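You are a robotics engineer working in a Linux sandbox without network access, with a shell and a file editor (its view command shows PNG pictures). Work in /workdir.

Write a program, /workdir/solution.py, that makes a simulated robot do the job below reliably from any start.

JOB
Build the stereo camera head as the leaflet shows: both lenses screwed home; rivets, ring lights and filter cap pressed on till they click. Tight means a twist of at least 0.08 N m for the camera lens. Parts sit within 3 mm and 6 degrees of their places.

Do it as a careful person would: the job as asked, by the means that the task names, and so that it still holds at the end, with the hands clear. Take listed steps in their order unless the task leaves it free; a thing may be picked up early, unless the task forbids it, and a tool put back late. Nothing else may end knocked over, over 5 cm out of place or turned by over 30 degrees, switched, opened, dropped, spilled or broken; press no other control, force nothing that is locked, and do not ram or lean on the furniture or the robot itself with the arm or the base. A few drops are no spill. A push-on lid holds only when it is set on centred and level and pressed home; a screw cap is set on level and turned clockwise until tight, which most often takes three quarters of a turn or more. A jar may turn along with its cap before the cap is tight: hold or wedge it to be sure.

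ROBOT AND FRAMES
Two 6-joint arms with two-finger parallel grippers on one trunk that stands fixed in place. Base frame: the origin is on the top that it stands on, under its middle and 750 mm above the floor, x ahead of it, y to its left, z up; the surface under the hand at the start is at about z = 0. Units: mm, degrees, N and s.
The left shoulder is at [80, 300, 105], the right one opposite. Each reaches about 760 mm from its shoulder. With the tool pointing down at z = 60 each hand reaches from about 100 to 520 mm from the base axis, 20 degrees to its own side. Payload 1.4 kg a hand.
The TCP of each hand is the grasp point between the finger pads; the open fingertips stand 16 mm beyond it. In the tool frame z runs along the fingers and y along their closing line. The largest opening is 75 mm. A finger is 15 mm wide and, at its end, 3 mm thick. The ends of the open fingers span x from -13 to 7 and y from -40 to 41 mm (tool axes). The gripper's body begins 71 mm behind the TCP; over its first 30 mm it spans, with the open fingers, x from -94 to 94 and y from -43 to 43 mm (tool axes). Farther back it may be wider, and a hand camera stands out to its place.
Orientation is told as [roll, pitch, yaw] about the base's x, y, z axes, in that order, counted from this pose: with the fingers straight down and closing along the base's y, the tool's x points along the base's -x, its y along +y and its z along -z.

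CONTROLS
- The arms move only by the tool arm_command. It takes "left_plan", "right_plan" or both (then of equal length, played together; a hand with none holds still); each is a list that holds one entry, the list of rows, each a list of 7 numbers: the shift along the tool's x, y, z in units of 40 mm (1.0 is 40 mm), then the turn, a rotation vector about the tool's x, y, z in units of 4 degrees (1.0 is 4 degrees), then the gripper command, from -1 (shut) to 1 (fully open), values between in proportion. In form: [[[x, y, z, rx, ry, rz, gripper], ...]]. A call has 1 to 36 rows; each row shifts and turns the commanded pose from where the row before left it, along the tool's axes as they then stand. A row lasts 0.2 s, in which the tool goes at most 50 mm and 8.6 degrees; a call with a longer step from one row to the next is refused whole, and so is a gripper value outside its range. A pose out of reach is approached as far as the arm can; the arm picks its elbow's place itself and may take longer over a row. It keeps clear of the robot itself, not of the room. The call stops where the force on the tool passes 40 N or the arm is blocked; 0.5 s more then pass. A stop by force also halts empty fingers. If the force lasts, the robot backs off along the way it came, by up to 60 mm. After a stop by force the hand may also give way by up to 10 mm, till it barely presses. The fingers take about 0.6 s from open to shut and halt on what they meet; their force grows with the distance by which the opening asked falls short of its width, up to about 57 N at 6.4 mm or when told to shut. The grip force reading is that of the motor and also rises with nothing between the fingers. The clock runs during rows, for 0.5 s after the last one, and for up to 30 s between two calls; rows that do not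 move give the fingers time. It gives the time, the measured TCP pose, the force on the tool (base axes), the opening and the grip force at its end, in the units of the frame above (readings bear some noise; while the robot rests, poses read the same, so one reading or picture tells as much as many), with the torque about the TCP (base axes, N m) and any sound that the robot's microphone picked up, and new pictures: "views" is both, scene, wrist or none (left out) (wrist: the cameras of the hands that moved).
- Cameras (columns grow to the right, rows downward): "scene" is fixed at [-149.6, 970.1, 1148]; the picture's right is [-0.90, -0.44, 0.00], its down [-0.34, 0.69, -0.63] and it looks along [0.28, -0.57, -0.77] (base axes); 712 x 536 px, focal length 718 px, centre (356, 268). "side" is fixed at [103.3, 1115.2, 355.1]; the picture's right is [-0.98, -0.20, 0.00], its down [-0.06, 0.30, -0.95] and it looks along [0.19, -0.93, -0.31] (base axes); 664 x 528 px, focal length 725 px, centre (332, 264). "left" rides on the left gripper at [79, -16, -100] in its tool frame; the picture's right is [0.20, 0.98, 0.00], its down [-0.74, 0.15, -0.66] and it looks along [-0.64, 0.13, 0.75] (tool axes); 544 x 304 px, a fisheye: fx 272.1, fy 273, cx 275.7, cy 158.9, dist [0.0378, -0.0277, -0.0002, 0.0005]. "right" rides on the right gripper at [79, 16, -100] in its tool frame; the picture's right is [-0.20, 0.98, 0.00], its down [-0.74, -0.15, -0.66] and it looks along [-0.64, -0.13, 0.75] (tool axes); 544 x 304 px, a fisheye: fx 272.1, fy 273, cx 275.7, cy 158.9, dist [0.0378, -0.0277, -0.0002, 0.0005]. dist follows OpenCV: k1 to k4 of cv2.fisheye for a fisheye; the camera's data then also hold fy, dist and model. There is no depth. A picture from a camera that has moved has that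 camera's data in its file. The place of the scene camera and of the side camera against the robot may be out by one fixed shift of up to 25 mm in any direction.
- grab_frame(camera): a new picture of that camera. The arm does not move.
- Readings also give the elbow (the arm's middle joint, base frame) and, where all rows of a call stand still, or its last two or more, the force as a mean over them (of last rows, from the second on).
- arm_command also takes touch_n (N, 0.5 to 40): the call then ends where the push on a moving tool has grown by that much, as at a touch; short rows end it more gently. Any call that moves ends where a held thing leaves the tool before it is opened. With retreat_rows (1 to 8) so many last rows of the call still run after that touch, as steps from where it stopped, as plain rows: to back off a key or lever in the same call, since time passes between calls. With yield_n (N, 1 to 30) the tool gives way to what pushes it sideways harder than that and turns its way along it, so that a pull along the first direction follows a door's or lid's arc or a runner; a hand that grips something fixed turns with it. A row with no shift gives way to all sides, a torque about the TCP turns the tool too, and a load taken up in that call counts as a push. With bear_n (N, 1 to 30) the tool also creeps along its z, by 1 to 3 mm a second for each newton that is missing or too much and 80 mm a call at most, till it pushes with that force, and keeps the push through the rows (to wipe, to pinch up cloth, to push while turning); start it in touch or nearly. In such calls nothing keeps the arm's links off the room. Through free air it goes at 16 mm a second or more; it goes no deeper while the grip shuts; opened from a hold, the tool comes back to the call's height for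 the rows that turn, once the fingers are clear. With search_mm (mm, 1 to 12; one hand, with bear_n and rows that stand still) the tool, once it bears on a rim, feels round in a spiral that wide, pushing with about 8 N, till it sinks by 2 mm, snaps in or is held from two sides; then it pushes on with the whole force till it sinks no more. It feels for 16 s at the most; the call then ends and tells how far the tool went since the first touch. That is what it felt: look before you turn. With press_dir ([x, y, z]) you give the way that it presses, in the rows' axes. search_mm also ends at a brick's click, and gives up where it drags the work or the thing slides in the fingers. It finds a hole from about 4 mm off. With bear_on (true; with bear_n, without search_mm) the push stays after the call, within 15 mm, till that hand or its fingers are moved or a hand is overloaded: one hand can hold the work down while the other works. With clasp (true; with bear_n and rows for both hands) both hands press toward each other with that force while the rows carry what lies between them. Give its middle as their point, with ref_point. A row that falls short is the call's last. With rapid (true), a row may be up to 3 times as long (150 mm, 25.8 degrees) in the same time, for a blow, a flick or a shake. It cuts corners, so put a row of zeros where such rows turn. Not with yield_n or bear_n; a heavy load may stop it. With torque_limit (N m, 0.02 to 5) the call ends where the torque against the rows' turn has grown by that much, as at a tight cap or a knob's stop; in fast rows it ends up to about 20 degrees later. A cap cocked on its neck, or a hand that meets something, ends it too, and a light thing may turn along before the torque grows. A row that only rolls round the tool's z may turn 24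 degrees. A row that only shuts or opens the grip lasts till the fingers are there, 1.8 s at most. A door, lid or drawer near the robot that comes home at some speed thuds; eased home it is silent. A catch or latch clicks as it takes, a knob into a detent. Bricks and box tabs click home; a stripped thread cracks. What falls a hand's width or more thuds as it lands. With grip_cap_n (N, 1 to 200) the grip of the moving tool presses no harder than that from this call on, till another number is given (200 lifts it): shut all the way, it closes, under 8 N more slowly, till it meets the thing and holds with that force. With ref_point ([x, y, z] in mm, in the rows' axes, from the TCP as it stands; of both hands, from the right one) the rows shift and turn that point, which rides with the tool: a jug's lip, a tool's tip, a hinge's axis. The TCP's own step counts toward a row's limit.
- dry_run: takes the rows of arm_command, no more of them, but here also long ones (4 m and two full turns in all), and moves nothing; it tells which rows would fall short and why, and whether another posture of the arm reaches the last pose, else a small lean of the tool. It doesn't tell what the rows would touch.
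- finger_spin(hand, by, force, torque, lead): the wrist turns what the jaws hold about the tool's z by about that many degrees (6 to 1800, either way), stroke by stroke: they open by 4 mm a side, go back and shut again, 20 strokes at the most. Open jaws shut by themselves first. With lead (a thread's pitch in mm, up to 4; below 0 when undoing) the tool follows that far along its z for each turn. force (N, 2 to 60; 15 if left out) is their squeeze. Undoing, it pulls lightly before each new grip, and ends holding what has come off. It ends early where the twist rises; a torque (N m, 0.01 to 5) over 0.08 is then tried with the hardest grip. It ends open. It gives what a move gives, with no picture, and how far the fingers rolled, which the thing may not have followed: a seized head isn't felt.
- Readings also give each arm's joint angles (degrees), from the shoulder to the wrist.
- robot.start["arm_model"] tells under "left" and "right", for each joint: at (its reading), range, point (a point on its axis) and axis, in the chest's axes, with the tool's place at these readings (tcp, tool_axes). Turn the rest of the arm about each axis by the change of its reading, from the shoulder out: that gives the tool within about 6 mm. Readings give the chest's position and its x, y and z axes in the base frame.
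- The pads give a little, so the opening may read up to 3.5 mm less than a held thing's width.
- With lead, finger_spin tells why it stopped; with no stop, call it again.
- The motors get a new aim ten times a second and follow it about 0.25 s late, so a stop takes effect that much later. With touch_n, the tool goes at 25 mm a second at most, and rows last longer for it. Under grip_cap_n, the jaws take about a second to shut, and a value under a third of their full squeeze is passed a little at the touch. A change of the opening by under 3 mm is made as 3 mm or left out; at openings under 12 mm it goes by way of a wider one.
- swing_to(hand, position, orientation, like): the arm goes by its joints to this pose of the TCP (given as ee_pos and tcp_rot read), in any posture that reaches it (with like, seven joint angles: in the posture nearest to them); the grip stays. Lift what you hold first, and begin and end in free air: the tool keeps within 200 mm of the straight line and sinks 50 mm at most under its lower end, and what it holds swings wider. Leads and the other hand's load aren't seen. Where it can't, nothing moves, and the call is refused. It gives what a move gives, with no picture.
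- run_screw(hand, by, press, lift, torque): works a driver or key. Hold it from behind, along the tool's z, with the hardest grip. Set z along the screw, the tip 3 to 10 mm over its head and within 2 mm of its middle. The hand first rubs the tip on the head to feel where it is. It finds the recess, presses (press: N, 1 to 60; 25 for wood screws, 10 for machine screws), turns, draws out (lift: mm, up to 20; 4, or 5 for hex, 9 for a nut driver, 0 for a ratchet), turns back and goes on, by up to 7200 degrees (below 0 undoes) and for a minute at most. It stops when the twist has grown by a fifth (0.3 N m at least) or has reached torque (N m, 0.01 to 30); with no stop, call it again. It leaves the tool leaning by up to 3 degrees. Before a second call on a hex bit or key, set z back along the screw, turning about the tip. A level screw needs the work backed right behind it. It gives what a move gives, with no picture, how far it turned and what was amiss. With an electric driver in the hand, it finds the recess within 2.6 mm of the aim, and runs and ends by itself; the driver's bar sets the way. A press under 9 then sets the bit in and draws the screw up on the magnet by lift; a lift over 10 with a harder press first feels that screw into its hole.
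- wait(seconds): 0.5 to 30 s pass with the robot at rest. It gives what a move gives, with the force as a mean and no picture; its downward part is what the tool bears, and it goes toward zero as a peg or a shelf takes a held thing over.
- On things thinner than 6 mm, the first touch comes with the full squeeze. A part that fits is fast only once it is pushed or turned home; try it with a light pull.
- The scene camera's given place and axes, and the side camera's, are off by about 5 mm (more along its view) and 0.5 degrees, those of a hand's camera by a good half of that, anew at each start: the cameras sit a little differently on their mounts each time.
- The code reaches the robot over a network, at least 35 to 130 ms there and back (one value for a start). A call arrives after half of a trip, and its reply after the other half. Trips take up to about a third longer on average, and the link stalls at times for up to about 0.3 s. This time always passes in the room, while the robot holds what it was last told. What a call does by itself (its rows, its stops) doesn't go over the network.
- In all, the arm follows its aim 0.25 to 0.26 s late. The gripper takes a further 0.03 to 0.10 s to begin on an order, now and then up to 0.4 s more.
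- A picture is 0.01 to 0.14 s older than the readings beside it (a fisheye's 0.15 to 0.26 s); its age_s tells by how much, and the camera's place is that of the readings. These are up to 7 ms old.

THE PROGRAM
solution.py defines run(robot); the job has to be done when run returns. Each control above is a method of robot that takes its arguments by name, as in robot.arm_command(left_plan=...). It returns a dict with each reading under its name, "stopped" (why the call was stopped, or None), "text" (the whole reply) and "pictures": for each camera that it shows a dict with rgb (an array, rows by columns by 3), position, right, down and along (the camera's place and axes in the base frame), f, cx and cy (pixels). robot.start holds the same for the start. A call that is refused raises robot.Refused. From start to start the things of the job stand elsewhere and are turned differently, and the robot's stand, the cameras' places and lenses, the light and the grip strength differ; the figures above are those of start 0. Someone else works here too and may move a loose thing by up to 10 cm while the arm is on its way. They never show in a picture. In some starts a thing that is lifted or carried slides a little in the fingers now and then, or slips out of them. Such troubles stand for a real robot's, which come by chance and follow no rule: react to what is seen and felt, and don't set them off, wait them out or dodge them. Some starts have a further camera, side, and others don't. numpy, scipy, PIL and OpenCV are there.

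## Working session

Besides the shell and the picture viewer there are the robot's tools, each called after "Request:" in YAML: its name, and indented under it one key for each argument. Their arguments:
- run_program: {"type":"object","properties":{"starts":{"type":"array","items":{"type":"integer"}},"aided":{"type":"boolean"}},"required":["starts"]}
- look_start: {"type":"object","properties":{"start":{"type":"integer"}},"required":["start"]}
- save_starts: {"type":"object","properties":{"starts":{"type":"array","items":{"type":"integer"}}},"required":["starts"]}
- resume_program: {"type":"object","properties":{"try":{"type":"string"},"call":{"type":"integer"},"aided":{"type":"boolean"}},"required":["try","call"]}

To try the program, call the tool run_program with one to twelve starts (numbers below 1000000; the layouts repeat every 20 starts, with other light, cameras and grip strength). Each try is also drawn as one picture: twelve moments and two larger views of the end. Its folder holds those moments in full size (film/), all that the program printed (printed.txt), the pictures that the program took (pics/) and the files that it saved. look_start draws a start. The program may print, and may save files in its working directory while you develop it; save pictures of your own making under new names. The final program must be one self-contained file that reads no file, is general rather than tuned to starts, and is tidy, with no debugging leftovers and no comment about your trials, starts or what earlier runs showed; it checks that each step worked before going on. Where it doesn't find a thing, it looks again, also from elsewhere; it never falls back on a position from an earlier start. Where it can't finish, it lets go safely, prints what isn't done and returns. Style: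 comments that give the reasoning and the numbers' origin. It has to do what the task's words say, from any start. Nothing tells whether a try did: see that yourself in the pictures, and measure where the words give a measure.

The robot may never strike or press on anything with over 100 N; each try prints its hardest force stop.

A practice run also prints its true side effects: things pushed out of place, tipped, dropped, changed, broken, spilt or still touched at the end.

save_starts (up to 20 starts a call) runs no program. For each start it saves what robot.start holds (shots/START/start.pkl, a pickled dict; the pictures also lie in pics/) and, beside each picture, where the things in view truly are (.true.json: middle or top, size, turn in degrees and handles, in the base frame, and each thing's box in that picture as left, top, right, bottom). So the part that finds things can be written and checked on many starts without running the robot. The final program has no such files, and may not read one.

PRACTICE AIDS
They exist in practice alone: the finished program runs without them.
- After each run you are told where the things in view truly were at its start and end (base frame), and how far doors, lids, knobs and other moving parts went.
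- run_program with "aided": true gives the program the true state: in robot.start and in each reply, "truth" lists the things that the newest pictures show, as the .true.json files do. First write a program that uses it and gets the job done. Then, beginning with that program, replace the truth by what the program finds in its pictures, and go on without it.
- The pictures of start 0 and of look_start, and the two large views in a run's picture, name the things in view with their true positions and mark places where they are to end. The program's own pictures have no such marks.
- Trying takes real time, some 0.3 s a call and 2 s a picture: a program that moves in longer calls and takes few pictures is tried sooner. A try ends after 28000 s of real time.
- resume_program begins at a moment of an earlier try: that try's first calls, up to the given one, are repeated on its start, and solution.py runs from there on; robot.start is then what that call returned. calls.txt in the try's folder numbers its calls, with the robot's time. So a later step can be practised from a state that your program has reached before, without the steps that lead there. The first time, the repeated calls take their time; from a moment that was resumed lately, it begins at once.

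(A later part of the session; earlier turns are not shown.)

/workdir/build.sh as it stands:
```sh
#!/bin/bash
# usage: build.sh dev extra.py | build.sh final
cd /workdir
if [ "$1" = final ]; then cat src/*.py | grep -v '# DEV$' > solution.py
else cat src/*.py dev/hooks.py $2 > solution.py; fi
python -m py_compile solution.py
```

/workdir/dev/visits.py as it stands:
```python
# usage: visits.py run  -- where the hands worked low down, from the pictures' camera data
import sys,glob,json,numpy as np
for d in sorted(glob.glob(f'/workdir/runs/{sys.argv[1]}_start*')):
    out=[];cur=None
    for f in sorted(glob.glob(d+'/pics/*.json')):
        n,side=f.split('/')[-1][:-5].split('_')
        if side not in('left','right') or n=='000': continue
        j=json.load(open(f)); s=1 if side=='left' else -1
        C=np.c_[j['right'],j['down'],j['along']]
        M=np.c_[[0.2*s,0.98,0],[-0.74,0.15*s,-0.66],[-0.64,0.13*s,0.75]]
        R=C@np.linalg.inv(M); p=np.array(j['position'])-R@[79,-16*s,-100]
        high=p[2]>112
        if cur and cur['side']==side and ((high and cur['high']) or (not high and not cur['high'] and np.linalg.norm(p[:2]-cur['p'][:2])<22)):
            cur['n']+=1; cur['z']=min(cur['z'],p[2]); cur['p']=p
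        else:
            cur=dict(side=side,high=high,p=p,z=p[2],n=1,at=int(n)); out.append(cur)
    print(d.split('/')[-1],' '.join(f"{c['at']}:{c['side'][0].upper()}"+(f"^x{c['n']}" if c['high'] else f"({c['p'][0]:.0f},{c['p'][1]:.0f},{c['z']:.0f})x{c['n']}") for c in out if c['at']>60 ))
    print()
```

```bash
cd /workdir && awk '$1>=396 && $1<=444' runs/036_start113/log.txt | grep -v "rivet share\|\. sensor\|\. dot\|\. lens" | cut -c1-140; awk '$1>=313 && $1<=364' runs/036_start113/log.txt | grep "\. face\|\. housing" | cut -c1-140; sed -n 20,72p src/d_parts.py
```

```text
 397   632 hop 7 [-0.23  0.05 13.28  0.01 -0.07  0.1 ] 43.07
 398   634 dipped [ 0.04  1.18  2.46  0.02 -0.07  0.2 ] [0.77, 0.11, 4.84]
 399   636 dipped [ 0.17  1.13  2.28 -0.08  0.03  0.09] [0.0, -0.68, 4.98]
 405   645     housing share 0.80 n 264 tint 0.95 0.92 [-0.04  0.45  0.37  0.18 -0.07  0.07]
 405   645       . housing share 0.87 n 27 [168.57 -21.85   2.14] 103.33
 405   645       . face plate share 0.79 n 148 [-1.21  1.28 42.27] 179.89
 405   645 hover 0.47 [ 0.54 -0.07  2.16  0.27 -0.12  0.12]
 406   648 dipped [ 0.43  0.7  -0.09 -0.24 -0.11 -0.07] [0.23, 0.2, 0.39]
 407   649 dipped [ 0.18  0.12 -3.51 -0.63  0.12 -0.08] [-0.26, 1.92, 5.76]
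 408   650 sunk 36.50 [-0.13 -0.45 12.69  0.27 -0.03 -0.08] level 42.48 [-0.42, 2.3, 4.71]
 410   653 hop 0 [ 0.17  0.07 14.61  0.07 -0.02 -0.08] 44.41
 411   655 dipped [ 0.71  1.19  2.1  -0.72  0.23 -0.09] [-0.12, -1.02, 2.78]
 412   656 dipped [ 0.68  1.63  1.77 -0.63  0.12 -0.08] [-0.17, 2.28, 8.66]
 414   658 hop 1 [-0.3   0.18 13.16 -0.23  0.1  -0.08] 42.95
 415   660 dipped [ 0.59  1.25  2.16 -0.43  0.11 -0.08] [-0.47, -0.34, 5.55]
 416   662 dipped [ 0.32  0.99  2.08 -0.52  0.22 -0.09] [-0.67, -0.76, 5.36]
 418   664 hop 2 [ 0.39 -0.35 13.25 -0.13  0.09 -0.18] 43.05
 419   666 dipped [ 0.78  0.46  2.14 -0.22  0.1  -0.08] [-0.68, -0.31, 4.55]
 420   667 dipped [ 0.78  0.56  2.04 -0.23  0.1  -0.18] [-1.06, -0.86, 5.26]
 422   670 hop 3 [ 0.68 -0.12 12.87 -0.41  0.12  0.02] 42.68
 423   672 dipped [ 1.27  1.06  2.25 -0.42  0.12  0.02] [-0.52, -0.34, 4.89]
 424   673 dipped [ 1.19  1.08  2.12 -0.91  0.25  0.02] [-0.3, -0.91, 5.0]
 426   676 hop 4 [-0.42  0.1  13.09  0.17 -0.02  0.12] 42.88
 427   677 dipped [-0.32  1.31  2.19  0.06 -0.02  0.02] [0.08, -0.05, 5.8]
 428   679 dipped [-0.32  1.35  2.1  -0.04 -0.02  0.02] [0.3, -0.09, 6.71]
 430   681 hop 5 [ 0.74 -0.62 12.84 -0.22  0.01  0.02] 42.65
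 431   683 dipped [ 1.23  0.59  2.25 -0.52  0.03  0.12] [-0.51, -1.78, 1.76]
 432   684 dipped [ 1.16  0.66  2.05 -0.41  0.12  0.12] [-0.6, 0.01, 5.3]
 434   687 hop 6 [ 1.07  1.54 14.8  -0.03 -0.01 -0.08] 44.63
 435   688 dipped [ 0.81  1.71 -6.11 -1.31  0.37 -0.09] [-0.46, -1.24, 0.12]
 436   690 sunk 30.30 [-0.13  1.81  2.48  0.16 -0.03 -0.08] level 32.29 [0.35, 2.3, 2.28]
 437   690     housing share 0.67 n 256 tint 0.96 0.94 [ 0.86  2.45  0.61  0.97 -0.42  0.35]
 437   690       . housing share 0.89 n 25 [168.9  -20.74   2.15] 103.50
 437   690       . face plate share 0.76 n 142 [-0.68  1.15 42.27] 179.71
 437   690 seen [-0.34  0.47  2.08 -0.01  0.01 -0.25]
 438   692 bear 8 [-0.47  0.77  0.99  0.02  0.23  0.04] [-0.48, 1.19, 8.34]
 439   694 bear 12 [-1.16  1.06  0.47  0.22  0.21  0.03] [0.18, 2.51, 13.32]
 440   696   !! arm_command  heard: snap
 440   696 bear 16 [-0.96  0.69 -0.93  0.31  0.2  -0.07] [-0.24, 0.23, 14.46]
 444   701     housing share 0.81 n 239 tint 0.93 0.93 [-0.28 -0.21  1.11  0.23 -0.07  0.05]
 444   701       . housing share 0.86 n 26 [168.65 -20.7    2.16] 103.43
 444   701       . face plate share 0.79 n 142 [-0.47  1.08 42.26] 179.67
 444   701 PLACED rivet True [ 0.34 -0.02  0.09  0.   -0.1   0.  ] 29.89
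 444   701 STATE before 7 wall 1453.74 cpu 37.05
 444   701 grasp rivet 4.97 0 0.00 0.38 [0]
 313   505       . housing share 0.80 n 46 [168.27 -22.44   2.12] 103.28
 313   505       . face plate share 0.80 n 147 [-1.11  0.78 42.28] 179.83
 317   514       . housing share 0.84 n 28 [168.28 -22.43   2.12] 103.06
 317   514       . face plate share 0.79 n 145 [-1.07  0.75 42.28] 179.76
 319   517       . housing share 0.87 n 29 [168.29 -22.37   2.12] 103.14
 319   517       . face plate share 0.78 n 147 [-1.09  0.86 42.27] 179.70
 360   577       . housing share 0.88 n 26 [168.53 -22.03   2.13] 103.20
 360   577       . face plate share 0.78 n 146 [-1.24  1.14 42.27] 179.84
 364   585       . housing share 0.88 n 27 [168.56 -22.05   2.13] 103.27
 364   585       . face plate share 0.79 n 146 [-1.21  1.18 42.27] 179.86
    def __init__(self, point, heading, width, cost=0.0):
        self.pose = self.hold = tool_down(point, heading)
        self.width, self.cost = width, cost

    def leant(self, lean):
        """This grasp with the tool swung about the pads by a rotation vector in the part's frame.
        Shutting pads right the part, but not about their closing line."""
        other, lean = copy.copy(self), self.pose[:3, :3].T @ lean
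        pads = raised(self.pose, 0.1 * norm(lean)) @ frame(PAD)     # a corner of the fingertips dips
        other.pose, other.hold = (pads @ frame(R=turn(v)) @ frame(-PAD) for v in (lean, lean * [0, 1, 0]))
        other.cost += 15 * norm(lean) + 40 * abs(lean[0])
        return other


class Kind:
    """A sort of thing. colours: the first is its own, the others may show on it too.
    period: the turn after which it looks the same (0: round). rest: the height at which it is laid out.
    socket: how much of it then stands in a socket of the tray. match: how well the colours suit at best."""

    def __init__(self, name, prisms, colours, size, period, rest, grips, socket=0.0, match=0.9):
        self.name, self.body, self.colours, self.size, self.match = name, Body(prisms), colours.split(), size, match
        self.socket, self.stowed = socket, Body([prism for prism in prisms if prism.top > socket])
        self.period, self.rest = period, rest
        self.grasps = [Grasp(point, heading + a, *more) for point, heading, *more in grips
                       for a in range(0, 360, 180 if period else 20)]
        self.height = max(prism.top for prism in prisms)
        rims = np.concatenate([p[:, 1] for prism in prisms for p, _ in prism.outline.rim(0)])[:, :2]
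        self.half = np.abs(rims).max(0)
        # Spots lie on its top faces; the margin runs round it and through its large holes.
        grid = np.stack(np.meshgrid(*[np.linspace(-0.85, 0.85, 7)] * 2), -1).reshape(-1, 2) * self.half
        tops = np.max([p.top * p.holds(np.c_[grid, np.full(len(grid), p.top - 0.01)]) for p in prisms], axis=0)
        self.spots = np.c_[grid, tops][tops > 0]
        a = np.arange(16) * np.pi / 8
        around = np.c_[np.cos(a), np.sin(a)]
        around /= np.abs(around).max(1, keepdims=True) if period else 1
        self.margin = np.array([*(around * (self.half + 4 + 0.06 * size))]
                               + [hole.c for hole in prisms[0].holes for _ in range(3) if hole.r > 10])


def pin_holes():
    return [Circle(5.2, x, 0) for x in (16.5, -16.5)]


HOUSING = Kind(
    "housing",
    [Prism(Rectangle(200, 86), 0, FLOOR_Z), Prism(Rectangle(200, 86), FLOOR_Z, WALL_Z, [Rectangle(194.6, 80.6)]),
     Prism(Rectangle(27, 27), FLOOR_Z, SOCKET_Z, [Rectangle(21.5, 21.5)])]
    + [Prism(Rectangle(15, 15, np.sign(x) * 89.8, np.sign(y) * 32.8), FLOOR_Z, WALL_Z - 0.05, [Circle(6.5, x, y)])
       for x, y in CORNERS]
    + [Prism(Circle(diameter, side * LENS_X + x, 0), foot, top) for side in (1, -1) for x in (16.5, -16.5)
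       for diameter, foot, top in ((8.55, FLOOR_Z, STANDOFF_Z), (3.0, STANDOFF_Z, PIN_Z))],
    "slate black brass green", size=120, period=180, rest=0, grips=[((0, y, 41), 0, 2.7) for y in (41.6, -41.6)])
# Boards and mounts are best held by their ends: a pin that meets one then can't swing it in the fingers.
```

```bash
cd /workdir && ./build.sh final && cmp solution.py tmp/final_036.py && sed -n 1,32p solution.py && grep -n "DEV\|snap(\|checkpoint\|open(\|pickle\|truth\| log(" solution.py; grep -n -i "#.*\(trial\|start [0-9]\|earlier run\|showed\)" solution.py; awk 'length>120' solution.py | wc -l; diff tmp/final_032.py solution.py
```

```text
"""Builds the stereo camera head in the leaflet's order: sensor boards, lens mounts, dot projector,
face plate, rivets, lenses, filter cap, ring lights.

The parts have about half a mm of play, and the arms' readings are off by several. So the hand
cameras steer every move: models of the parts are fitted to the edges in their pictures, the held
part and the housing in the same one, and a filter learns the arms' errors from those fits.
The housing is first carried to where both arms reach it. Each part is then picked up, lined up
just over its place, lowered, pressed till it clicks or screwed till it is tight, and looked at.
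A step that fails raises Setback, and is begun again from whatever is then seen.
"""
import copy
import math
import re

import cv2
import numpy as np
from scipy.spatial.transform import Rotation

# ---------------------------------------------------------------------------------------------
# Poses are 4 x 4 matrices in mm. A "twist" is a shift in mm and a turn in degrees.
# ---------------------------------------------------------------------------------------------

FINGERS_DOWN = np.diag([-1.0, 1.0, -1.0])   # the tool's axes at roll = pitch = yaw = 0
UP = np.array([0.0, 0.0, 1.0])


def turn(vector):
    """Rotation matrix of a rotation vector in degrees."""
    return cv2.Rodrigues(np.radians(np.asarray(vector, float)))[0]


def turn_of(R):
690:        self.seen_by = None     # the arm whose camera showed it last
1290:                # Each find corrects the camera's pose, so keep to the ray on which this one showed.
0
689a690
>         self.seen_by = None     # the arm whose camera showed it last
761c762
<         self.covariance = (P + P.T) / 2
---
>         self.covariance, thing.seen_by = (P + P.T) / 2, arm
1245a1247,1252
>         # The two arms' readings disagree by up to 45 mm, so one may see the housing that far from where the other did.
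>         if fit.share < GOOD and thing is self.housing and thing.seen_by is not arm:
>             other = max((search(view, body, flat(x, y) @ T, doubt + spread(10, 0.1, 0.1, 3), others, 2)
>                          for x in (-35, 0, 35) for y in (-35, 0, 35)), key=lambda f: f.share * (f.count > 100))
>             if other.share > max(fit.share + 0.05, FAIR) and other.count > 100:
>                 fit, stray = other, spread(35, 0.1, 0.1, 3)
1375c1382
<         arm = min(self.arms, key=lambda a: norm(a.base - hint))
---
>         arm = min(self.arms, key=lambda a: (not a.held, norm(a.base - hint)))   # one that brings a part looks itself
1546c1553
<         if part.kind in (MOUNT, PROJECTOR, LENS, CAP, RING):
---
>         if part.kind in (MOUNT, PROJECTOR, RIVET, LENS, CAP, RING):
1563c1570
<         """Such a part is set down, to be taken anew. A rivet can't stand, so it has to go in as it hangs."""
---
>         """Such a part is set down, to be taken anew. A rivet topples too easily for that: it goes in as it hangs."""
1753c1760,1761
<         if seen[self.housing] is False:
---
>         # Only the face plate is large enough to hide it; no other part goes in unless the housing is seen.
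>         if seen[self.housing] is False or not (seen[self.housing] or arm.held is self.plate):
```

Request:
run_program:
  starts: [108,111,112,115,117,118,119,121,125,134,144,145]

```text
start 108: the program ran to its end; ended at 1343 s after 768 calls; force stops 0; side effects: none; picture: runs/037_start108/film.png
truly, at the start (base frame, mm): camera housing middle [262.0, 87.0, 21.0], turned 179.0 degrees; dot projector middle [242.0, 430.0, 25.0], turned -87.0 degrees; face plate middle [375.0, 466.0, 24.0], turned 58.0 degrees; sensor board middle [305.0, 410.0, 19.0], turned -87.0 degrees; lens mount middle [245.0, 366.0, 17.0], turned -87.0 degrees; sensor board middle [309.0, 320.0, 18.0], turned -87.0 degrees; lens mount middle [248.0, 300.0, 17.0], turned -87.0 degrees; push rivet middle [265.0, -248.0, 21.0], turned -86.0 degrees; push rivet middle [269.0, -298.0, 21.0], turned -86.0 degrees; push rivet middle [272.0, -348.0, 21.0], turned -86.0 degrees; push rivet middle [275.0, -398.0, 21.0], turned -86.0 degrees; camera lens middle [348.0, -258.0, 22.0], turned -86.0 degrees; camera lens middle [352.0, -324.0, 22.0], turned -86.0 degrees; ring light middle [415.0, -266.0, 10.0], turned -86.0 degrees; ring light middle [421.0, -361.0, 10.0], turned -86.0 degrees; filter cap middle [356.0, -386.0, 12.0], turned -86.0 degrees
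truly, at the end (base frame, mm): camera housing middle [210.0, -56.0, 21.0], turned -150.0 degrees; dot projector middle [209.0, -56.0, 39.0], turned -151.0 degrees; face plate middle [209.0, -55.0, 52.0], turned -151.0 degrees; sensor board middle [166.0, -80.0, 28.0], turned -152.0 degrees; lens mount middle [254.0, -31.0, 42.0], turned -150.0 degrees; sensor board middle [254.0, -31.0, 28.0], turned -150.0 degrees; lens mount middle [166.0, -80.0, 42.0], turned -152.0 degrees; push rivet middle [272.0, 17.0, 44.0], turned -100.0 degrees; push rivet middle [147.0, -128.0, 44.0], turned -22.0 degrees; push rivet middle [305.0, -39.0, 44.0], turned -25.0 degrees; push rivet middle [115.0, -72.0, 46.0], turned -7.0 degrees; camera lens middle [254.0, -31.0, 65.0], turned -115.0 degrees; camera lens middle [166.0, -80.0, 65.0], turned -26.0 degrees; ring light middle [253.0, -31.0, 52.0], turned -116.0 degrees; ring light middle [166.0, -80.0, 52.0], turned 65.0 degrees; filter cap middle [209.0, -56.0, 54.0], turned 50.0 degrees
The camera head is built.

start 111: the program ran to its end; ended at 1203 s after 680 calls; force stops 0; side effects: none; picture: runs/037_start111/film.png
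truly, at the start (base frame, mm): camera housing middle [278.0, 126.0, 21.0], turned -42.0 degrees; dot projector middle [239.0, 565.0, 25.0], turned -91.0 degrees; face plate middle [344.0, 409.0, 25.0], turned -100.0 degrees; sensor board middle [301.0, 541.0, 18.0], turned -91.0 degrees; lens mount middle [239.0, 501.0, 17.0], turned -91.0 degrees; sensor board middle [300.0, 451.0, 19.0], turned -91.0 degrees; lens mount middle [238.0, 435.0, 17.0], turned -91.0 degrees; push rivet middle [260.0, -140.0, 21.0], turned -87.0 degrees; push rivet middle [262.0, -190.0, 21.0], turned -87.0 degrees; push rivet middle [265.0, -240.0, 21.0], turned -87.0 degrees; push rivet middle [268.0, -290.0, 21.0], turned -87.0 degrees; camera lens middle [343.0, -151.0, 22.0], turned -87.0 degrees; camera lens middle [346.0, -217.0, 22.0], turned -87.0 degrees; ring light middle [409.0, -159.0, 10.0], turned -87.0 degrees; ring light middle [414.0, -255.0, 10.0], turned -87.0 degrees; filter cap middle [349.0, -279.0, 12.0], turned -87.0 degrees
truly, at the end (base frame, mm): camera housing middle [165.0, -19.0, 21.0], turned -102.0 degrees; dot projector middle [165.0, -20.0, 39.0], turned 78.0 degrees; face plate middle [165.0, -19.0, 52.0], turned 78.0 degrees; sensor board middle [155.0, -68.0, 28.0], turned -102.0 degrees; lens mount middle [154.0, -68.0, 42.0], turned -104.0 degrees; sensor board middle [176.0, 30.0, 28.0], turned -104.0 degrees; lens mount middle [176.0, 30.0, 42.0], turned -103.0 degrees; push rivet middle [152.0, 76.0, 44.0], turned -7.0 degrees; push rivet middle [177.0, -115.0, 44.0], turned -52.0 degrees; push rivet middle [216.0, 62.0, 44.0], turned -82.0 degrees; push rivet middle [114.0, -101.0, 44.0], turned -11.0 degrees; camera lens middle [176.0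, 30.0, 65.0], turned -70.0 degrees; camera lens middle [154.0, -68.0, 65.0], turned -102.0 degrees; ring light middle [176.0, 30.0, 52.0], turned -99.0 degrees; ring light middle [155.0, -68.0, 52.0], turned -99.0 degrees; filter cap middle [165.0, -20.0, 54.0], turned -23.0 degrees
The camera head is built.

start 112: the program ran to its end; ended at 1188 s after 673 calls; force stops 0; side effects: none; picture: runs/037_start112/film.png
truly, at the start (base frame, mm): camera housing middle [226.0, 144.0, 21.0], turned 20.0 degrees; dot projector middle [242.0, 591.0, 25.0], turned -89.0 degrees; face plate middle [405.0, 563.0, 27.0], turned -109.0 degrees; sensor board middle [304.0, 568.0, 18.0], turned -89.0 degrees; lens mount middle [243.0, 527.0, 17.0], turned -89.0 degrees; sensor board middle [305.0, 478.0, 18.0], turned -89.0 degrees; lens mount middle [243.0, 461.0, 17.0], turned -89.0 degrees; push rivet middle [271.0, -113.0, 21.0], turned -91.0 degrees; push rivet middle [270.0, -163.0, 21.0], turned -91.0 degrees; push rivet middle [268.0, -213.0, 21.0], turned -91.0 degrees; push rivet middle [267.0, -263.0, 21.0], turned -91.0 degrees; camera lens middle [353.0, -130.0, 22.0], turned -91.0 degrees; camera lens middle [351.0, -196.0, 22.0], turned -91.0 degrees; ring light middle [418.0, -144.0, 10.0], turned -91.0 degrees; ring light middle [416.0, -240.0, 10.0], turned -91.0 degrees; filter cap middle [349.0, -258.0, 12.0], turned -91.0 degrees
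truly, at the end (base frame, mm): camera housing middle [172.0, -23.0, 21.0], turned 80.0 degrees; dot projector middle [172.0, -23.0, 39.0], turned 80.0 degrees; face plate middle [171.0, -23.0, 52.0], turned 80.0 degrees; sensor board middle [180.0, 27.0, 28.0], turned -100.0 degrees; lens mount middle [180.0, 26.0, 42.0], turned -100.0 degrees; sensor board middle [163.0, -72.0, 28.0], turned -101.0 degrees; lens mount middle [163.0, -72.0, 42.0], turned -101.0 degrees; push rivet middle [124.0, -107.0, 44.0], turned -54.0 degrees; push rivet middle [219.0, 61.0, 44.0], turned -37.0 degrees; push rivet middle [188.0, -117.0, 44.0], turned -55.0 degrees; push rivet middle [155.0, 72.0, 44.0], turned -40.0 degrees; camera lens middle [163.0, -72.0, 65.0], turned -102.0 degrees; camera lens middle [180.0, 26.0, 65.0], turned -101.0 degrees; ring light middle [163.0, -72.0, 52.0], turned -101.0 degrees; ring light middle [180.0, 27.0, 52.0], turned -101.0 degrees; filter cap middle [172.0, -23.0, 54.0], turned -26.0 degrees
The camera head is built.

start 115: the program ran to its end; ended at 1250 s after 715 calls; force stops 0; side effects: none; picture: runs/037_start115/film.png
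truly, at the start (base frame, mm): camera housing middle [220.0, 179.0, 21.0], turned 100.0 degrees; dot projector middle [235.0, 630.0, 25.0], turned -90.0 degrees; face plate middle [409.0, 544.0, 28.0], turned -79.0 degrees; sensor board middle [297.0, 608.0, 18.0], turned -90.0 degrees; lens mount middle [235.0, 566.0, 17.0], turned -90.0 degrees; sensor board middle [298.0, 518.0, 18.0], turned -90.0 degrees; lens mount middle [236.0, 500.0, 17.0], turned -90.0 degrees; push rivet middle [263.0, -92.0, 21.0], turned -91.0 degrees; push rivet middle [262.0, -142.0, 21.0], turned -91.0 degrees; push rivet middle [261.0, -192.0, 21.0], turned -91.0 degrees; push rivet middle [260.0, -242.0, 21.0], turned -91.0 degrees; camera lens middle [345.0, -108.0, 22.0], turned -91.0 degrees; camera lens middle [344.0, -174.0, 22.0], turned -91.0 degrees; ring light middle [411.0, -122.0, 10.0], turned -91.0 degrees; ring light middle [409.0, -218.0, 10.0], turned -91.0 degrees; filter cap middle [342.0, -236.0, 12.0], turned -91.0 degrees
truly, at the end (base frame, mm): camera housing middle [169.0, -15.0, 21.0], turned 71.0 degrees; dot projector middle [168.0, -15.0, 39.0], turned 71.0 degrees; face plate middle [168.0, -14.0, 52.0], turned 71.0 degrees; sensor board middle [153.0, -62.0, 28.0], turned -109.0 degrees; lens mount middle [152.0, -62.0, 42.0], turned -109.0 degrees; sensor board middle [185.0, 33.0, 28.0], turned -110.0 degrees; lens mount middle [185.0, 32.0, 42.0], turned -110.0 degrees; push rivet middle [108.0, -90.0, 44.0], turned -51.0 degrees; push rivet middle [229.0, 60.0, 44.0], turned -66.0 degrees; push rivet middle [170.0, -111.0, 44.0], turned -52.0 degrees; push rivet middle [167.0, 81.0, 44.0], turned -66.0 degrees; camera lens middle [152.0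, -62.0, 65.0], turned -97.0 degrees; camera lens middle [185.0, 32.0, 65.0], turned -83.0 degrees; ring light middle [152.0, -61.0, 52.0], turned -97.0 degrees; ring light middle [185.0, 33.0, 52.0], turned -97.0 degrees; filter cap middle [168.0, -15.0, 54.0], turned -21.0 degrees
The camera head is built.

start 117: the program ran to its end; ended at 1336 s after 733 calls; force stops 0; side effects: none; picture: runs/037_start117/film.png
truly, at the start (base frame, mm): camera housing middle [227.0, 214.0, 21.0], turned 67.0 degrees; dot projector middle [244.0, 594.0, 25.0], turned -92.0 degrees; face plate middle [343.0, 605.0, 26.0], turned 79.0 degrees; sensor board middle [305.0, 570.0, 19.0], turned -92.0 degrees; lens mount middle [242.0, 530.0, 17.0], turned -92.0 degrees; sensor board middle [303.0, 480.0, 18.0], turned -92.0 degrees; lens mount middle [240.0, 464.0, 17.0], turned -92.0 degrees; push rivet middle [262.0, -101.0, 21.0], turned -86.0 degrees; push rivet middle [265.0, -151.0, 21.0], turned -86.0 degrees; push rivet middle [269.0, -200.0, 21.0], turned -86.0 degrees; push rivet middle [273.0, -250.0, 21.0], turned -86.0 degrees; camera lens middle [345.0, -109.0, 22.0], turned -86.0 degrees; camera lens middle [350.0, -175.0, 22.0], turned -86.0 degrees; ring light middle [411.0, -116.0, 10.0], turned -86.0 degrees; ring light middle [419.0, -212.0, 10.0], turned -86.0 degrees; filter cap middle [354.0, -237.0, 12.0], turned -86.0 degrees
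truly, at the end (base frame, mm): camera housing middle [173.0, -21.0, 21.0], turned 67.0 degrees; dot projector middle [173.0, -20.0, 39.0], turned 67.0 degrees; face plate middle [172.0, -21.0, 52.0], turned -113.0 degrees; sensor board middle [154.0, -66.0, 28.0], turned -113.0 degrees; lens mount middle [192.0, 26.0, 42.0], turned -115.0 degrees; sensor board middle [192.0, 26.0, 28.0], turned -113.0 degrees; lens mount middle [153.0, -67.0, 42.0], turned -115.0 degrees; push rivet middle [177.0, 76.0, 44.0], turned 14.0 degrees; push rivet middle [168.0, -117.0, 44.0], turned -61.0 degrees; push rivet middle [237.0, 50.0, 44.0], turned -91.0 degrees; push rivet middle [108.0, -91.0, 44.0], turned -31.0 degrees; camera lens middle [192.0, 26.0, 65.0], turned -94.0 degrees; camera lens middle [153.0, -67.0, 65.0], turned -93.0 degrees; ring light middle [191.0, 25.0, 52.0], turned -91.0 degrees; ring light middle [153.0, -67.0, 52.0], turned -91.0 degrees; filter cap middle [173.0, -20.0, 54.0], turned -92.0 degrees
The camera head is built.

start 118: the program ran to its end; ended at 1216 s after 706 calls; force stops 0; side effects: none; picture: runs/037_start118/film.png
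truly, at the start (base frame, mm): camera housing middle [234.0, 87.0, 21.0], turned 89.0 degrees; dot projector middle [242.0, 525.0, 25.0], turned -89.0 degrees; face plate middle [354.0, 382.0, 27.0], turned -76.0 degrees; sensor board middle [304.0, 503.0, 18.0], turned -89.0 degrees; lens mount middle [242.0, 461.0, 17.0], turned -89.0 degrees; sensor board middle [305.0, 413.0, 19.0], turned -89.0 degrees; lens mount middle [243.0, 395.0, 17.0], turned -89.0 degrees; push rivet middle [264.0, -221.0, 21.0], turned -86.0 degrees; push rivet middle [268.0, -270.0, 21.0], turned -86.0 degrees; push rivet middle [272.0, -320.0, 21.0], turned -86.0 degrees; push rivet middle [275.0, -370.0, 21.0], turned -86.0 degrees; camera lens middle [347.0, -229.0, 22.0], turned -86.0 degrees; camera lens middle [352.0, -295.0, 22.0], turned -86.0 degrees; ring light middle [414.0, -236.0, 10.0], turned -86.0 degrees; ring light middle [421.0, -332.0, 10.0], turned -86.0 degrees; filter cap middle [357.0, -357.0, 12.0], turned -86.0 degrees
truly, at the end (base frame, mm): camera housing middle [182.0, -27.0, 21.0], turned 74.0 degrees; dot projector middle [182.0, -28.0, 39.0], turned 74.0 degrees; face plate middle [182.0, -27.0, 52.0], turned 74.0 degrees; sensor board middle [195.0, 20.0, 28.0], turned -107.0 degrees; lens mount middle [196.0, 21.0, 42.0], turned -107.0 degrees; sensor board middle [168.0, -76.0, 28.0], turned -107.0 degrees; lens mount middle [168.0, -75.0, 42.0], turned -108.0 degrees; push rivet middle [175.0, 68.0, 44.0], turned -25.0 degrees; push rivet middle [188.0, -123.0, 44.0], turned -25.0 degrees; push rivet middle [238.0, 51.0, 44.0], turned -22.0 degrees; push rivet middle [126.0, -106.0, 44.0], turned 6.0 degrees; camera lens middle [196.0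, 21.0, 65.0], turned -12.0 degrees; camera lens middle [168.0, -75.0, 65.0], turned -28.0 degrees; ring light middle [196.0, 21.0, 52.0], turned -101.0 degrees; ring light middle [168.0, -76.0, 52.0], turned -26.0 degrees; filter cap middle [182.0, -28.0, 54.0], turned 63.0 degrees
The camera head is built.

start 119: the program ran to its end; ended at 1252 s after 727 calls; force stops 0; side effects: none; picture: runs/037_start119/film.png
truly, at the start (base frame, mm): camera housing middle [246.0, 139.0, 21.0], turned -109.0 degrees; dot projector middle [232.0, 593.0, 25.0], turned -80.0 degrees; face plate middle [331.0, 532.0, 29.0], turned -85.0 degrees; sensor board middle [297.0, 581.0, 18.0], turned -80.0 degrees; lens mount middle [243.0, 530.0, 17.0], turned -80.0 degrees; sensor board middle [312.0, 493.0, 18.0], turned -80.0 degrees; lens mount middle [254.0, 465.0, 17.0], turned -80.0 degrees; push rivet middle [259.0, -125.0, 21.0], turned -85.0 degrees; push rivet middle [263.0, -175.0, 21.0], turned -85.0 degrees; push rivet middle [267.0, -224.0, 21.0], turned -85.0 degrees; push rivet middle [272.0, -274.0, 21.0], turned -85.0 degrees; camera lens middle [342.0, -133.0, 22.0], turned -85.0 degrees; camera lens middle [347.0, -198.0, 22.0], turned -85.0 degrees; ring light middle [408.0, -139.0, 10.0], turned -85.0 degrees; ring light middle [417.0, -234.0, 10.0], turned -85.0 degrees; filter cap middle [353.0, -260.0, 12.0], turned -85.0 degrees
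truly, at the end (base frame, mm): camera housing middle [162.0, -16.0, 21.0], turned -109.0 degrees; dot projector middle [162.0, -16.0, 39.0], turned 71.0 degrees; face plate middle [162.0, -16.0, 52.0], turned 71.0 degrees; sensor board middle [178.0, 31.0, 28.0], turned -110.0 degrees; lens mount middle [178.0, 31.0, 42.0], turned -110.0 degrees; sensor board middle [145.0, -64.0, 28.0], turned -111.0 degrees; lens mount middle [145.0, -64.0, 42.0], turned -109.0 degrees; push rivet middle [161.0, 80.0, 44.0], turned 16.0 degrees; push rivet middle [163.0, -112.0, 44.0], turned -59.0 degrees; push rivet middle [222.0, 59.0, 44.0], turned -102.0 degrees; push rivet middle [101.0, -91.0, 44.0], turned -12.0 degrees; camera lens middle [178.0, 31.0, 65.0], turned -90.0 degrees; camera lens middle [145.0, -64.0, 65.0], turned -105.0 degrees; ring light middle [178.0, 31.0, 52.0], turned -104.0 degrees; ring light middle [145.0, -63.0, 52.0], turned -104.0 degrees; filter cap middle [162.0, -16.0, 54.0], turned -104.0 degrees
The camera head is built.

start 121: the program ran to its end; ended at 1271 s after 718 calls; force stops 0; side effects: none; picture: runs/037_start121/film.png
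truly, at the start (base frame, mm): camera housing middle [278.0, 71.0, 21.0], turned 62.0 degrees; dot projector middle [186.0, 538.0, 25.0], turned -86.0 degrees; face plate middle [319.0, 447.0, 28.0], turned -91.0 degrees; sensor board middle [250.0, 520.0, 18.0], turned -86.0 degrees; lens mount middle [191.0, 474.0, 17.0], turned -86.0 degrees; sensor board middle [257.0, 430.0, 20.0], turned -86.0 degrees; lens mount middle [196.0, 408.0, 17.0], turned -86.0 degrees; push rivet middle [218.0, -145.0, 21.0], turned -90.0 degrees; push rivet middle [218.0, -195.0, 21.0], turned -90.0 degrees; push rivet middle [218.0, -245.0, 21.0], turned -90.0 degrees; push rivet middle [218.0, -295.0, 21.0], turned -90.0 degrees; camera lens middle [300.0, -160.0, 22.0], turned -90.0 degrees; camera lens middle [300.0, -226.0, 22.0], turned -90.0 degrees; ring light middle [366.0, -172.0, 10.0], turned -90.0 degrees; ring light middle [366.0, -268.0, 10.0], turned -90.0 degrees; filter cap middle [300.0, -288.0, 12.0], turned -90.0 degrees
truly, at the end (base frame, mm): camera housing middle [222.0, -27.0, 21.0], turned 2.0 degrees; dot projector middle [222.0, -27.0, 39.0], turned 92.0 degrees; face plate middle [222.0, -27.0, 52.0], turned -177.0 degrees; sensor board middle [273.0, -25.0, 28.0], turned -179.0 degrees; lens mount middle [272.0, -25.0, 42.0], turned -180.0 degrees; sensor board middle [173.0, -28.0, 28.0], turned -178.0 degrees; lens mount middle [172.0, -29.0, 42.0], turned -179.0 degrees; push rivet middle [131.0, 2.0, 44.0], turned -57.0 degrees; push rivet middle [314.0, -55.0, 44.0], turned -88.0 degrees; push rivet middle [133.0, -63.0, 44.0], turned 14.0 degrees; push rivet middle [311.0, 10.0, 44.0], turned -131.0 degrees; camera lens middle [172.0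, -29.0, 65.0], turned -60.0 degrees; camera lens middle [272.0, -25.0, 65.0], turned -62.0 degrees; ring light middle [172.0, -29.0, 52.0], turned -89.0 degrees; ring light middle [272.0, -24.0, 52.0], turned -118.0 degrees; filter cap middle [222.0, -27.0, 54.0], turned -30.0 degrees
The camera head is built.

start 125: the program ran to its end; ended at 1230 s after 682 calls; force stops 0; side effects: none; picture: runs/037_start125/film.png
truly, at the start (base frame, mm): camera housing middle [299.0, 218.0, 21.0], turned 42.0 degrees; dot projector middle [240.0, 645.0, 25.0], turned -92.0 degrees; face plate middle [375.0, 669.0, 28.0], turned 99.0 degrees; sensor board middle [301.0, 619.0, 18.0], turned -92.0 degrees; lens mount middle [237.0, 581.0, 17.0], turned -92.0 degrees; sensor board middle [297.0, 529.0, 18.0], turned -92.0 degrees; lens mount middle [234.0, 515.0, 17.0], turned -92.0 degrees; push rivet middle [273.0, -73.0, 21.0], turned -93.0 degrees; push rivet middle [270.0, -123.0, 21.0], turned -93.0 degrees; push rivet middle [267.0, -173.0, 21.0], turned -93.0 degrees; push rivet middle [264.0, -223.0, 21.0], turned -93.0 degrees; camera lens middle [354.0, -93.0, 22.0], turned -93.0 degrees; camera lens middle [350.0, -159.0, 22.0], turned -93.0 degrees; ring light middle [419.0, -109.0, 10.0], turned -93.0 degrees; ring light middle [414.0, -204.0, 10.0], turned -93.0 degrees; filter cap middle [347.0, -221.0, 12.0], turned -93.0 degrees
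truly, at the end (base frame, mm): camera housing middle [187.0, -7.0, 21.0], turned 72.0 degrees; dot projector middle [187.0, -7.0, 39.0], turned 72.0 degrees; face plate middle [187.0, -7.0, 52.0], turned -108.0 degrees; sensor board middle [172.0, -54.0, 28.0], turned -109.0 degrees; lens mount middle [171.0, -55.0, 42.0], turned -110.0 degrees; sensor board middle [203.0, 41.0, 28.0], turned -108.0 degrees; lens mount middle [203.0, 41.0, 42.0], turned -109.0 degrees; push rivet middle [128.0, -83.0, 44.0], turned -66.0 degrees; push rivet middle [246.0, 69.0, 44.0], turned -4.0 degrees; push rivet middle [190.0, -103.0, 44.0], turned -79.0 degrees; push rivet middle [184.0, 89.0, 44.0], turned 8.0 degrees; camera lens middle [171.0, -55.0, 65.0], turned -113.0 degrees; camera lens middle [203.0, 41.0, 65.0], turned -112.0 degrees; ring light middle [172.0, -54.0, 52.0], turned -111.0 degrees; ring light middle [203.0, 41.0, 52.0], turned -112.0 degrees; filter cap middle [187.0, -7.0, 54.0], turned -111.0 degrees
The camera head is built.

start 134: the program ran to its end; ended at 1237 s after 720 calls; force stops 0; side effects: none; picture: runs/037_start134/film.png
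truly, at the start (base frame, mm): camera housing middle [228.0, 288.0, 21.0], turned -110.0 degrees; dot projector middle [245.0, 658.0, 25.0], turned -90.0 degrees; face plate middle [332.0, 512.0, 27.0], turned -92.0 degrees; sensor board middle [307.0, 635.0, 18.0], turned -90.0 degrees; lens mount middle [245.0, 594.0, 17.0], turned -90.0 degrees; sensor board middle [307.0, 545.0, 19.0], turned -90.0 degrees; lens mount middle [245.0, 528.0, 17.0], turned -90.0 degrees; push rivet middle [267.0, -54.0, 21.0], turned -88.0 degrees; push rivet middle [269.0, -104.0, 21.0], turned -88.0 degrees; push rivet middle [271.0, -154.0, 21.0], turned -88.0 degrees; push rivet middle [273.0, -204.0, 21.0], turned -88.0 degrees; camera lens middle [350.0, -65.0, 22.0], turned -88.0 degrees; camera lens middle [352.0, -131.0, 22.0], turned -88.0 degrees; ring light middle [416.0, -75.0, 10.0], turned -88.0 degrees; ring light middle [420.0, -171.0, 10.0], turned -88.0 degrees; filter cap middle [355.0, -193.0, 12.0], turned -88.0 degrees
truly, at the end (base frame, mm): camera housing middle [207.0, 80.0, 21.0], turned 161.0 degrees; dot projector middle [207.0, 80.0, 39.0], turned 160.0 degrees; face plate middle [206.0, 80.0, 52.0], turned 160.0 degrees; sensor board middle [254.0, 64.0, 28.0], turned 160.0 degrees; lens mount middle [254.0, 64.0, 42.0], turned 159.0 degrees; sensor board middle [159.0, 97.0, 28.0], turned 161.0 degrees; lens mount middle [159.0, 97.0, 42.0], turned 162.0 degrees; push rivet middle [111.0, 80.0, 44.0], turned -48.0 degrees; push rivet middle [303.0, 81.0, 44.0], turned -167.0 degrees; push rivet middle [281.0, 19.0, 44.0], turned -77.0 degrees; push rivet middle [132.0, 141.0, 44.0], turned -123.0 degrees; camera lens middle [254.0, 64.0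, 65.0], turned -141.0 degrees; camera lens middle [159.0, 97.0, 65.0], turned -47.0 degrees; ring light middle [254.0, 63.0, 52.0], turned -169.0 degrees; ring light middle [159.0, 97.0, 52.0], turned -19.0 degrees; filter cap middle [207.0, 80.0, 54.0], turned -34.0 degrees
The camera head is built.

start 144: the program ran to its end; ended at 1220 s after 704 calls; force stops 0; side effects: none; picture: runs/037_start144/film.png
truly, at the start (base frame, mm): camera housing middle [261.0, 246.0, 21.0], turned 173.0 degrees; dot projector middle [235.0, 589.0, 25.0], turned -87.0 degrees; face plate middle [390.0, 528.0, 28.0], turned -87.0 degrees; sensor board middle [298.0, 569.0, 18.0], turned -87.0 degrees; lens mount middle [238.0, 525.0, 17.0], turned -87.0 degrees; sensor board middle [302.0, 479.0, 18.0], turned -87.0 degrees; lens mount middle [241.0, 460.0, 17.0], turned -87.0 degrees; push rivet middle [261.0, -116.0, 21.0], turned -90.0 degrees; push rivet middle [261.0, -166.0, 21.0], turned -90.0 degrees; push rivet middle [262.0, -216.0, 21.0], turned -90.0 degrees; push rivet middle [262.0, -266.0, 21.0], turned -90.0 degrees; camera lens middle [343.0, -131.0, 22.0], turned -90.0 degrees; camera lens middle [343.0, -197.0, 22.0], turned -90.0 degrees; ring light middle [409.0, -142.0, 10.0], turned -90.0 degrees; ring light middle [410.0, -238.0, 10.0], turned -90.0 degrees; filter cap middle [344.0, -259.0, 12.0], turned -90.0 degrees
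truly, at the end (base frame, mm): camera housing middle [193.0, 0.0, 21.0], turned -174.0 degrees; dot projector middle [194.0, 0.0, 39.0], turned 96.0 degrees; face plate middle [193.0, 0.0, 52.0], turned -175.0 degrees; sensor board middle [144.0, -5.0, 28.0], turned -174.0 degrees; lens mount middle [143.0, -5.0, 42.0], turned -176.0 degrees; sensor board middle [242.0, 4.0, 28.0], turned -173.0 degrees; lens mount middle [243.0, 5.0, 42.0], turned -176.0 degrees; push rivet middle [106.0, -42.0, 44.0], turned -52.0 degrees; push rivet middle [280.0, 41.0, 44.0], turned -111.0 degrees; push rivet middle [100.0, 23.0, 44.0], turned -4.0 degrees; push rivet middle [286.0, -24.0, 44.0], turned -48.0 degrees; camera lens middle [143.0, -5.0, 65.0], turned -69.0 degrees; camera lens middle [243.0, 5.0, 65.0], turned -85.0 degrees; ring light middle [143.0, -5.0, 52.0], turned -83.0 degrees; ring light middle [243.0, 4.0, 52.0], turned -113.0 degrees; filter cap middle [194.0, 0.0, 54.0], turned -22.0 degrees
The camera head is built.

start 145: the program ran to its end; ended at 1219 s after 681 calls; force stops 0; side effects: none; picture: runs/037_start145/film.png
truly, at the start (base frame, mm): camera housing middle [299.0, 218.0, 21.0], turned 42.0 degrees; dot projector middle [240.0, 645.0, 25.0], turned -92.0 degrees; face plate middle [375.0, 669.0, 28.0], turned 99.0 degrees; sensor board middle [301.0, 619.0, 18.0], turned -92.0 degrees; lens mount middle [237.0, 581.0, 17.0], turned -92.0 degrees; sensor board middle [297.0, 529.0, 18.0], turned -92.0 degrees; lens mount middle [234.0, 515.0, 17.0], turned -92.0 degrees; push rivet middle [273.0, -73.0, 21.0], turned -93.0 degrees; push rivet middle [270.0, -123.0, 21.0], turned -93.0 degrees; push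 rivet middle [267.0, -173.0, 21.0], turned -93.0 degrees; push rivet middle [264.0, -223.0, 21.0], turned -93.0 degrees; camera lens middle [354.0, -93.0, 22.0], turned -93.0 degrees; camera lens middle [350.0, -159.0, 22.0], turned -93.0 degrees; ring light middle [419.0, -109.0, 10.0], turned -93.0 degrees; ring light middle [414.0, -204.0, 10.0], turned -93.0 degrees; filter cap middle [347.0, -221.0, 12.0], turned -93.0 degrees
truly, at the end (base frame, mm): camera housing middle [172.0, -21.0, 21.0], turned 61.0 degrees; dot projector middle [171.0, -21.0, 39.0], turned 61.0 degrees; face plate middle [171.0, -21.0, 52.0], turned -119.0 degrees; sensor board middle [147.0, -66.0, 28.0], turned -119.0 degrees; lens mount middle [147.0, -65.0, 42.0], turned -121.0 degrees; sensor board middle [196.0, 23.0, 28.0], turned -120.0 degrees; lens mount middle [196.0, 22.0, 42.0], turned -120.0 degrees; push rivet middle [99.0, -84.0, 44.0], turned -61.0 degrees; push rivet middle [244.0, 42.0, 44.0], turned -107.0 degrees; push rivet middle [156.0, -116.0, 44.0], turned -77.0 degrees; push rivet middle [187.0, 74.0, 44.0], turned -78.0 degrees; camera lens middle [147.0, -65.0, 65.0], turned -110.0 degrees; camera lens middle [196.0, 22.0, 65.0], turned -108.0 degrees; ring light middle [147.0, -65.0, 52.0], turned -107.0 degrees; ring light middle [195.0, 23.0, 52.0], turned -108.0 degrees; filter cap middle [171.0, -21.0, 54.0], turned -107.0 degrees
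The camera head is built.
```

```bash
cd /workdir; python dev/visits.py 037 | grep -A0 "start108"; ls runs/037_start108; ls runs/037_start108/pics | grep png | tr '\n' ' ' | cut -c1400-3000; echo; grep -h "heard" runs/03[1369]_start*/log.txt runs/029_start*/log.txt | sed 's/.*!!//' | cut -c1-80 | sort | uniq -c | sort -rn | head -20
```

```text
037_start108 64:R^x11 105:L(265,119,37)x4 116:L(217,41,57)x2 120:L(185,-28,57)x2 131:L(337,497,33)x4 143:L(223,159,46)x2 153:L^x2 159:L(310,321,25)x4 172:L(247,-42,47)x4 186:L(305,413,25)x4 199:L(160,-91,50)x5 216:L(246,369,21)x4 229:L(249,-42,50)x5 249:L(251,299,21)x4 261:L(160,-91,53)x5 280:L(240,435,30)x4 292:L(204,-65,48)x5 310:L(223,160,22)x4 322:L(197,-57,103)x1 324:L(222,-102,70)x5 349:R(267,-252,40)x4 361:R(278,11,66)x5 398:R(269,-299,39)x4 408:R(154,-135,67)x8 452:R(272,-347,39)x4 462:R(310,-45,65)x10 510:R(274,-396,39)x4 522:R(125,-77,67)x6 549:R(350,-258,32)x4 560:R(263,-34,79)x6 633:R(351,-325,30)x5 647:R(177,-87,80)x5 713:R(354,-385,19)x4 724:R(216,-61,68)x5 747:R^x1 749:R(216,-63,68)x3 761:R(416,-267,21)x4 772:R(260,-37,66)x5 796:R(418,-359,20)x4 808:R^x1 812:R(174,-87,66)x3
calls.txt
film
film.png
pics
printed.txt
solution.py
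 395_right.png 398_right.png 400_right.png 402_right.png 405_right.png 408_right.png 413_right.png 416_right.png 421_right.png 425_right.png 434_right.png 441_right.png 448_right.png 452_right.png 454_right.png 456_right.png 459_right.png 462_right.png 465_right.png 469_right.png 474_right.png 480_right.png 486_right.png 492_right.png 496_right.png 500_right.png 507_right.png 510_right.png 512_right.png 515_right.png 518_right.png 522_right.png 526_right.png 530_right.png 534_right.png 541_right.png 546_right.png 549_right.png 551_right.png 554_right.png 557_right.png 560_right.png 564_right.png 568_right.png 573_right.png 576_right.png 629_right.png 633_right.png 635_right.png 638_right.png 641_right.png 644_right.png 647_right.png 649_right.png 653_right.png 656_right.png 710_right.png 713_right.png 715_right.png 718_right.png 721_right.png 724_right.png 727_right.png 729_right.png 732_right.png 742_right.png 747_right.png 749_right.png 751_right.png 758_right.png 761_right.png 763_right.png 766_right.png 769_right.png 772_right.png 775_right.png 779_right.png 783_right.png 793_right.png 796_right.png 798_right.png 801_right.png 804_right.png 808_right.png 812_right.png 818_right.png 827_right.png 

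    262  arm_command  heard: snap
     10  arm_command  heard: pop
      8  arm_command  head pan, tilt: [16.8, 59.8]|heard: snap
      1  arm_command stopped in row 20 (left hand): the held thing left the tool; the co
      1  arm_command  head pan, tilt: [16.8, 59.8]|heard: pop
```

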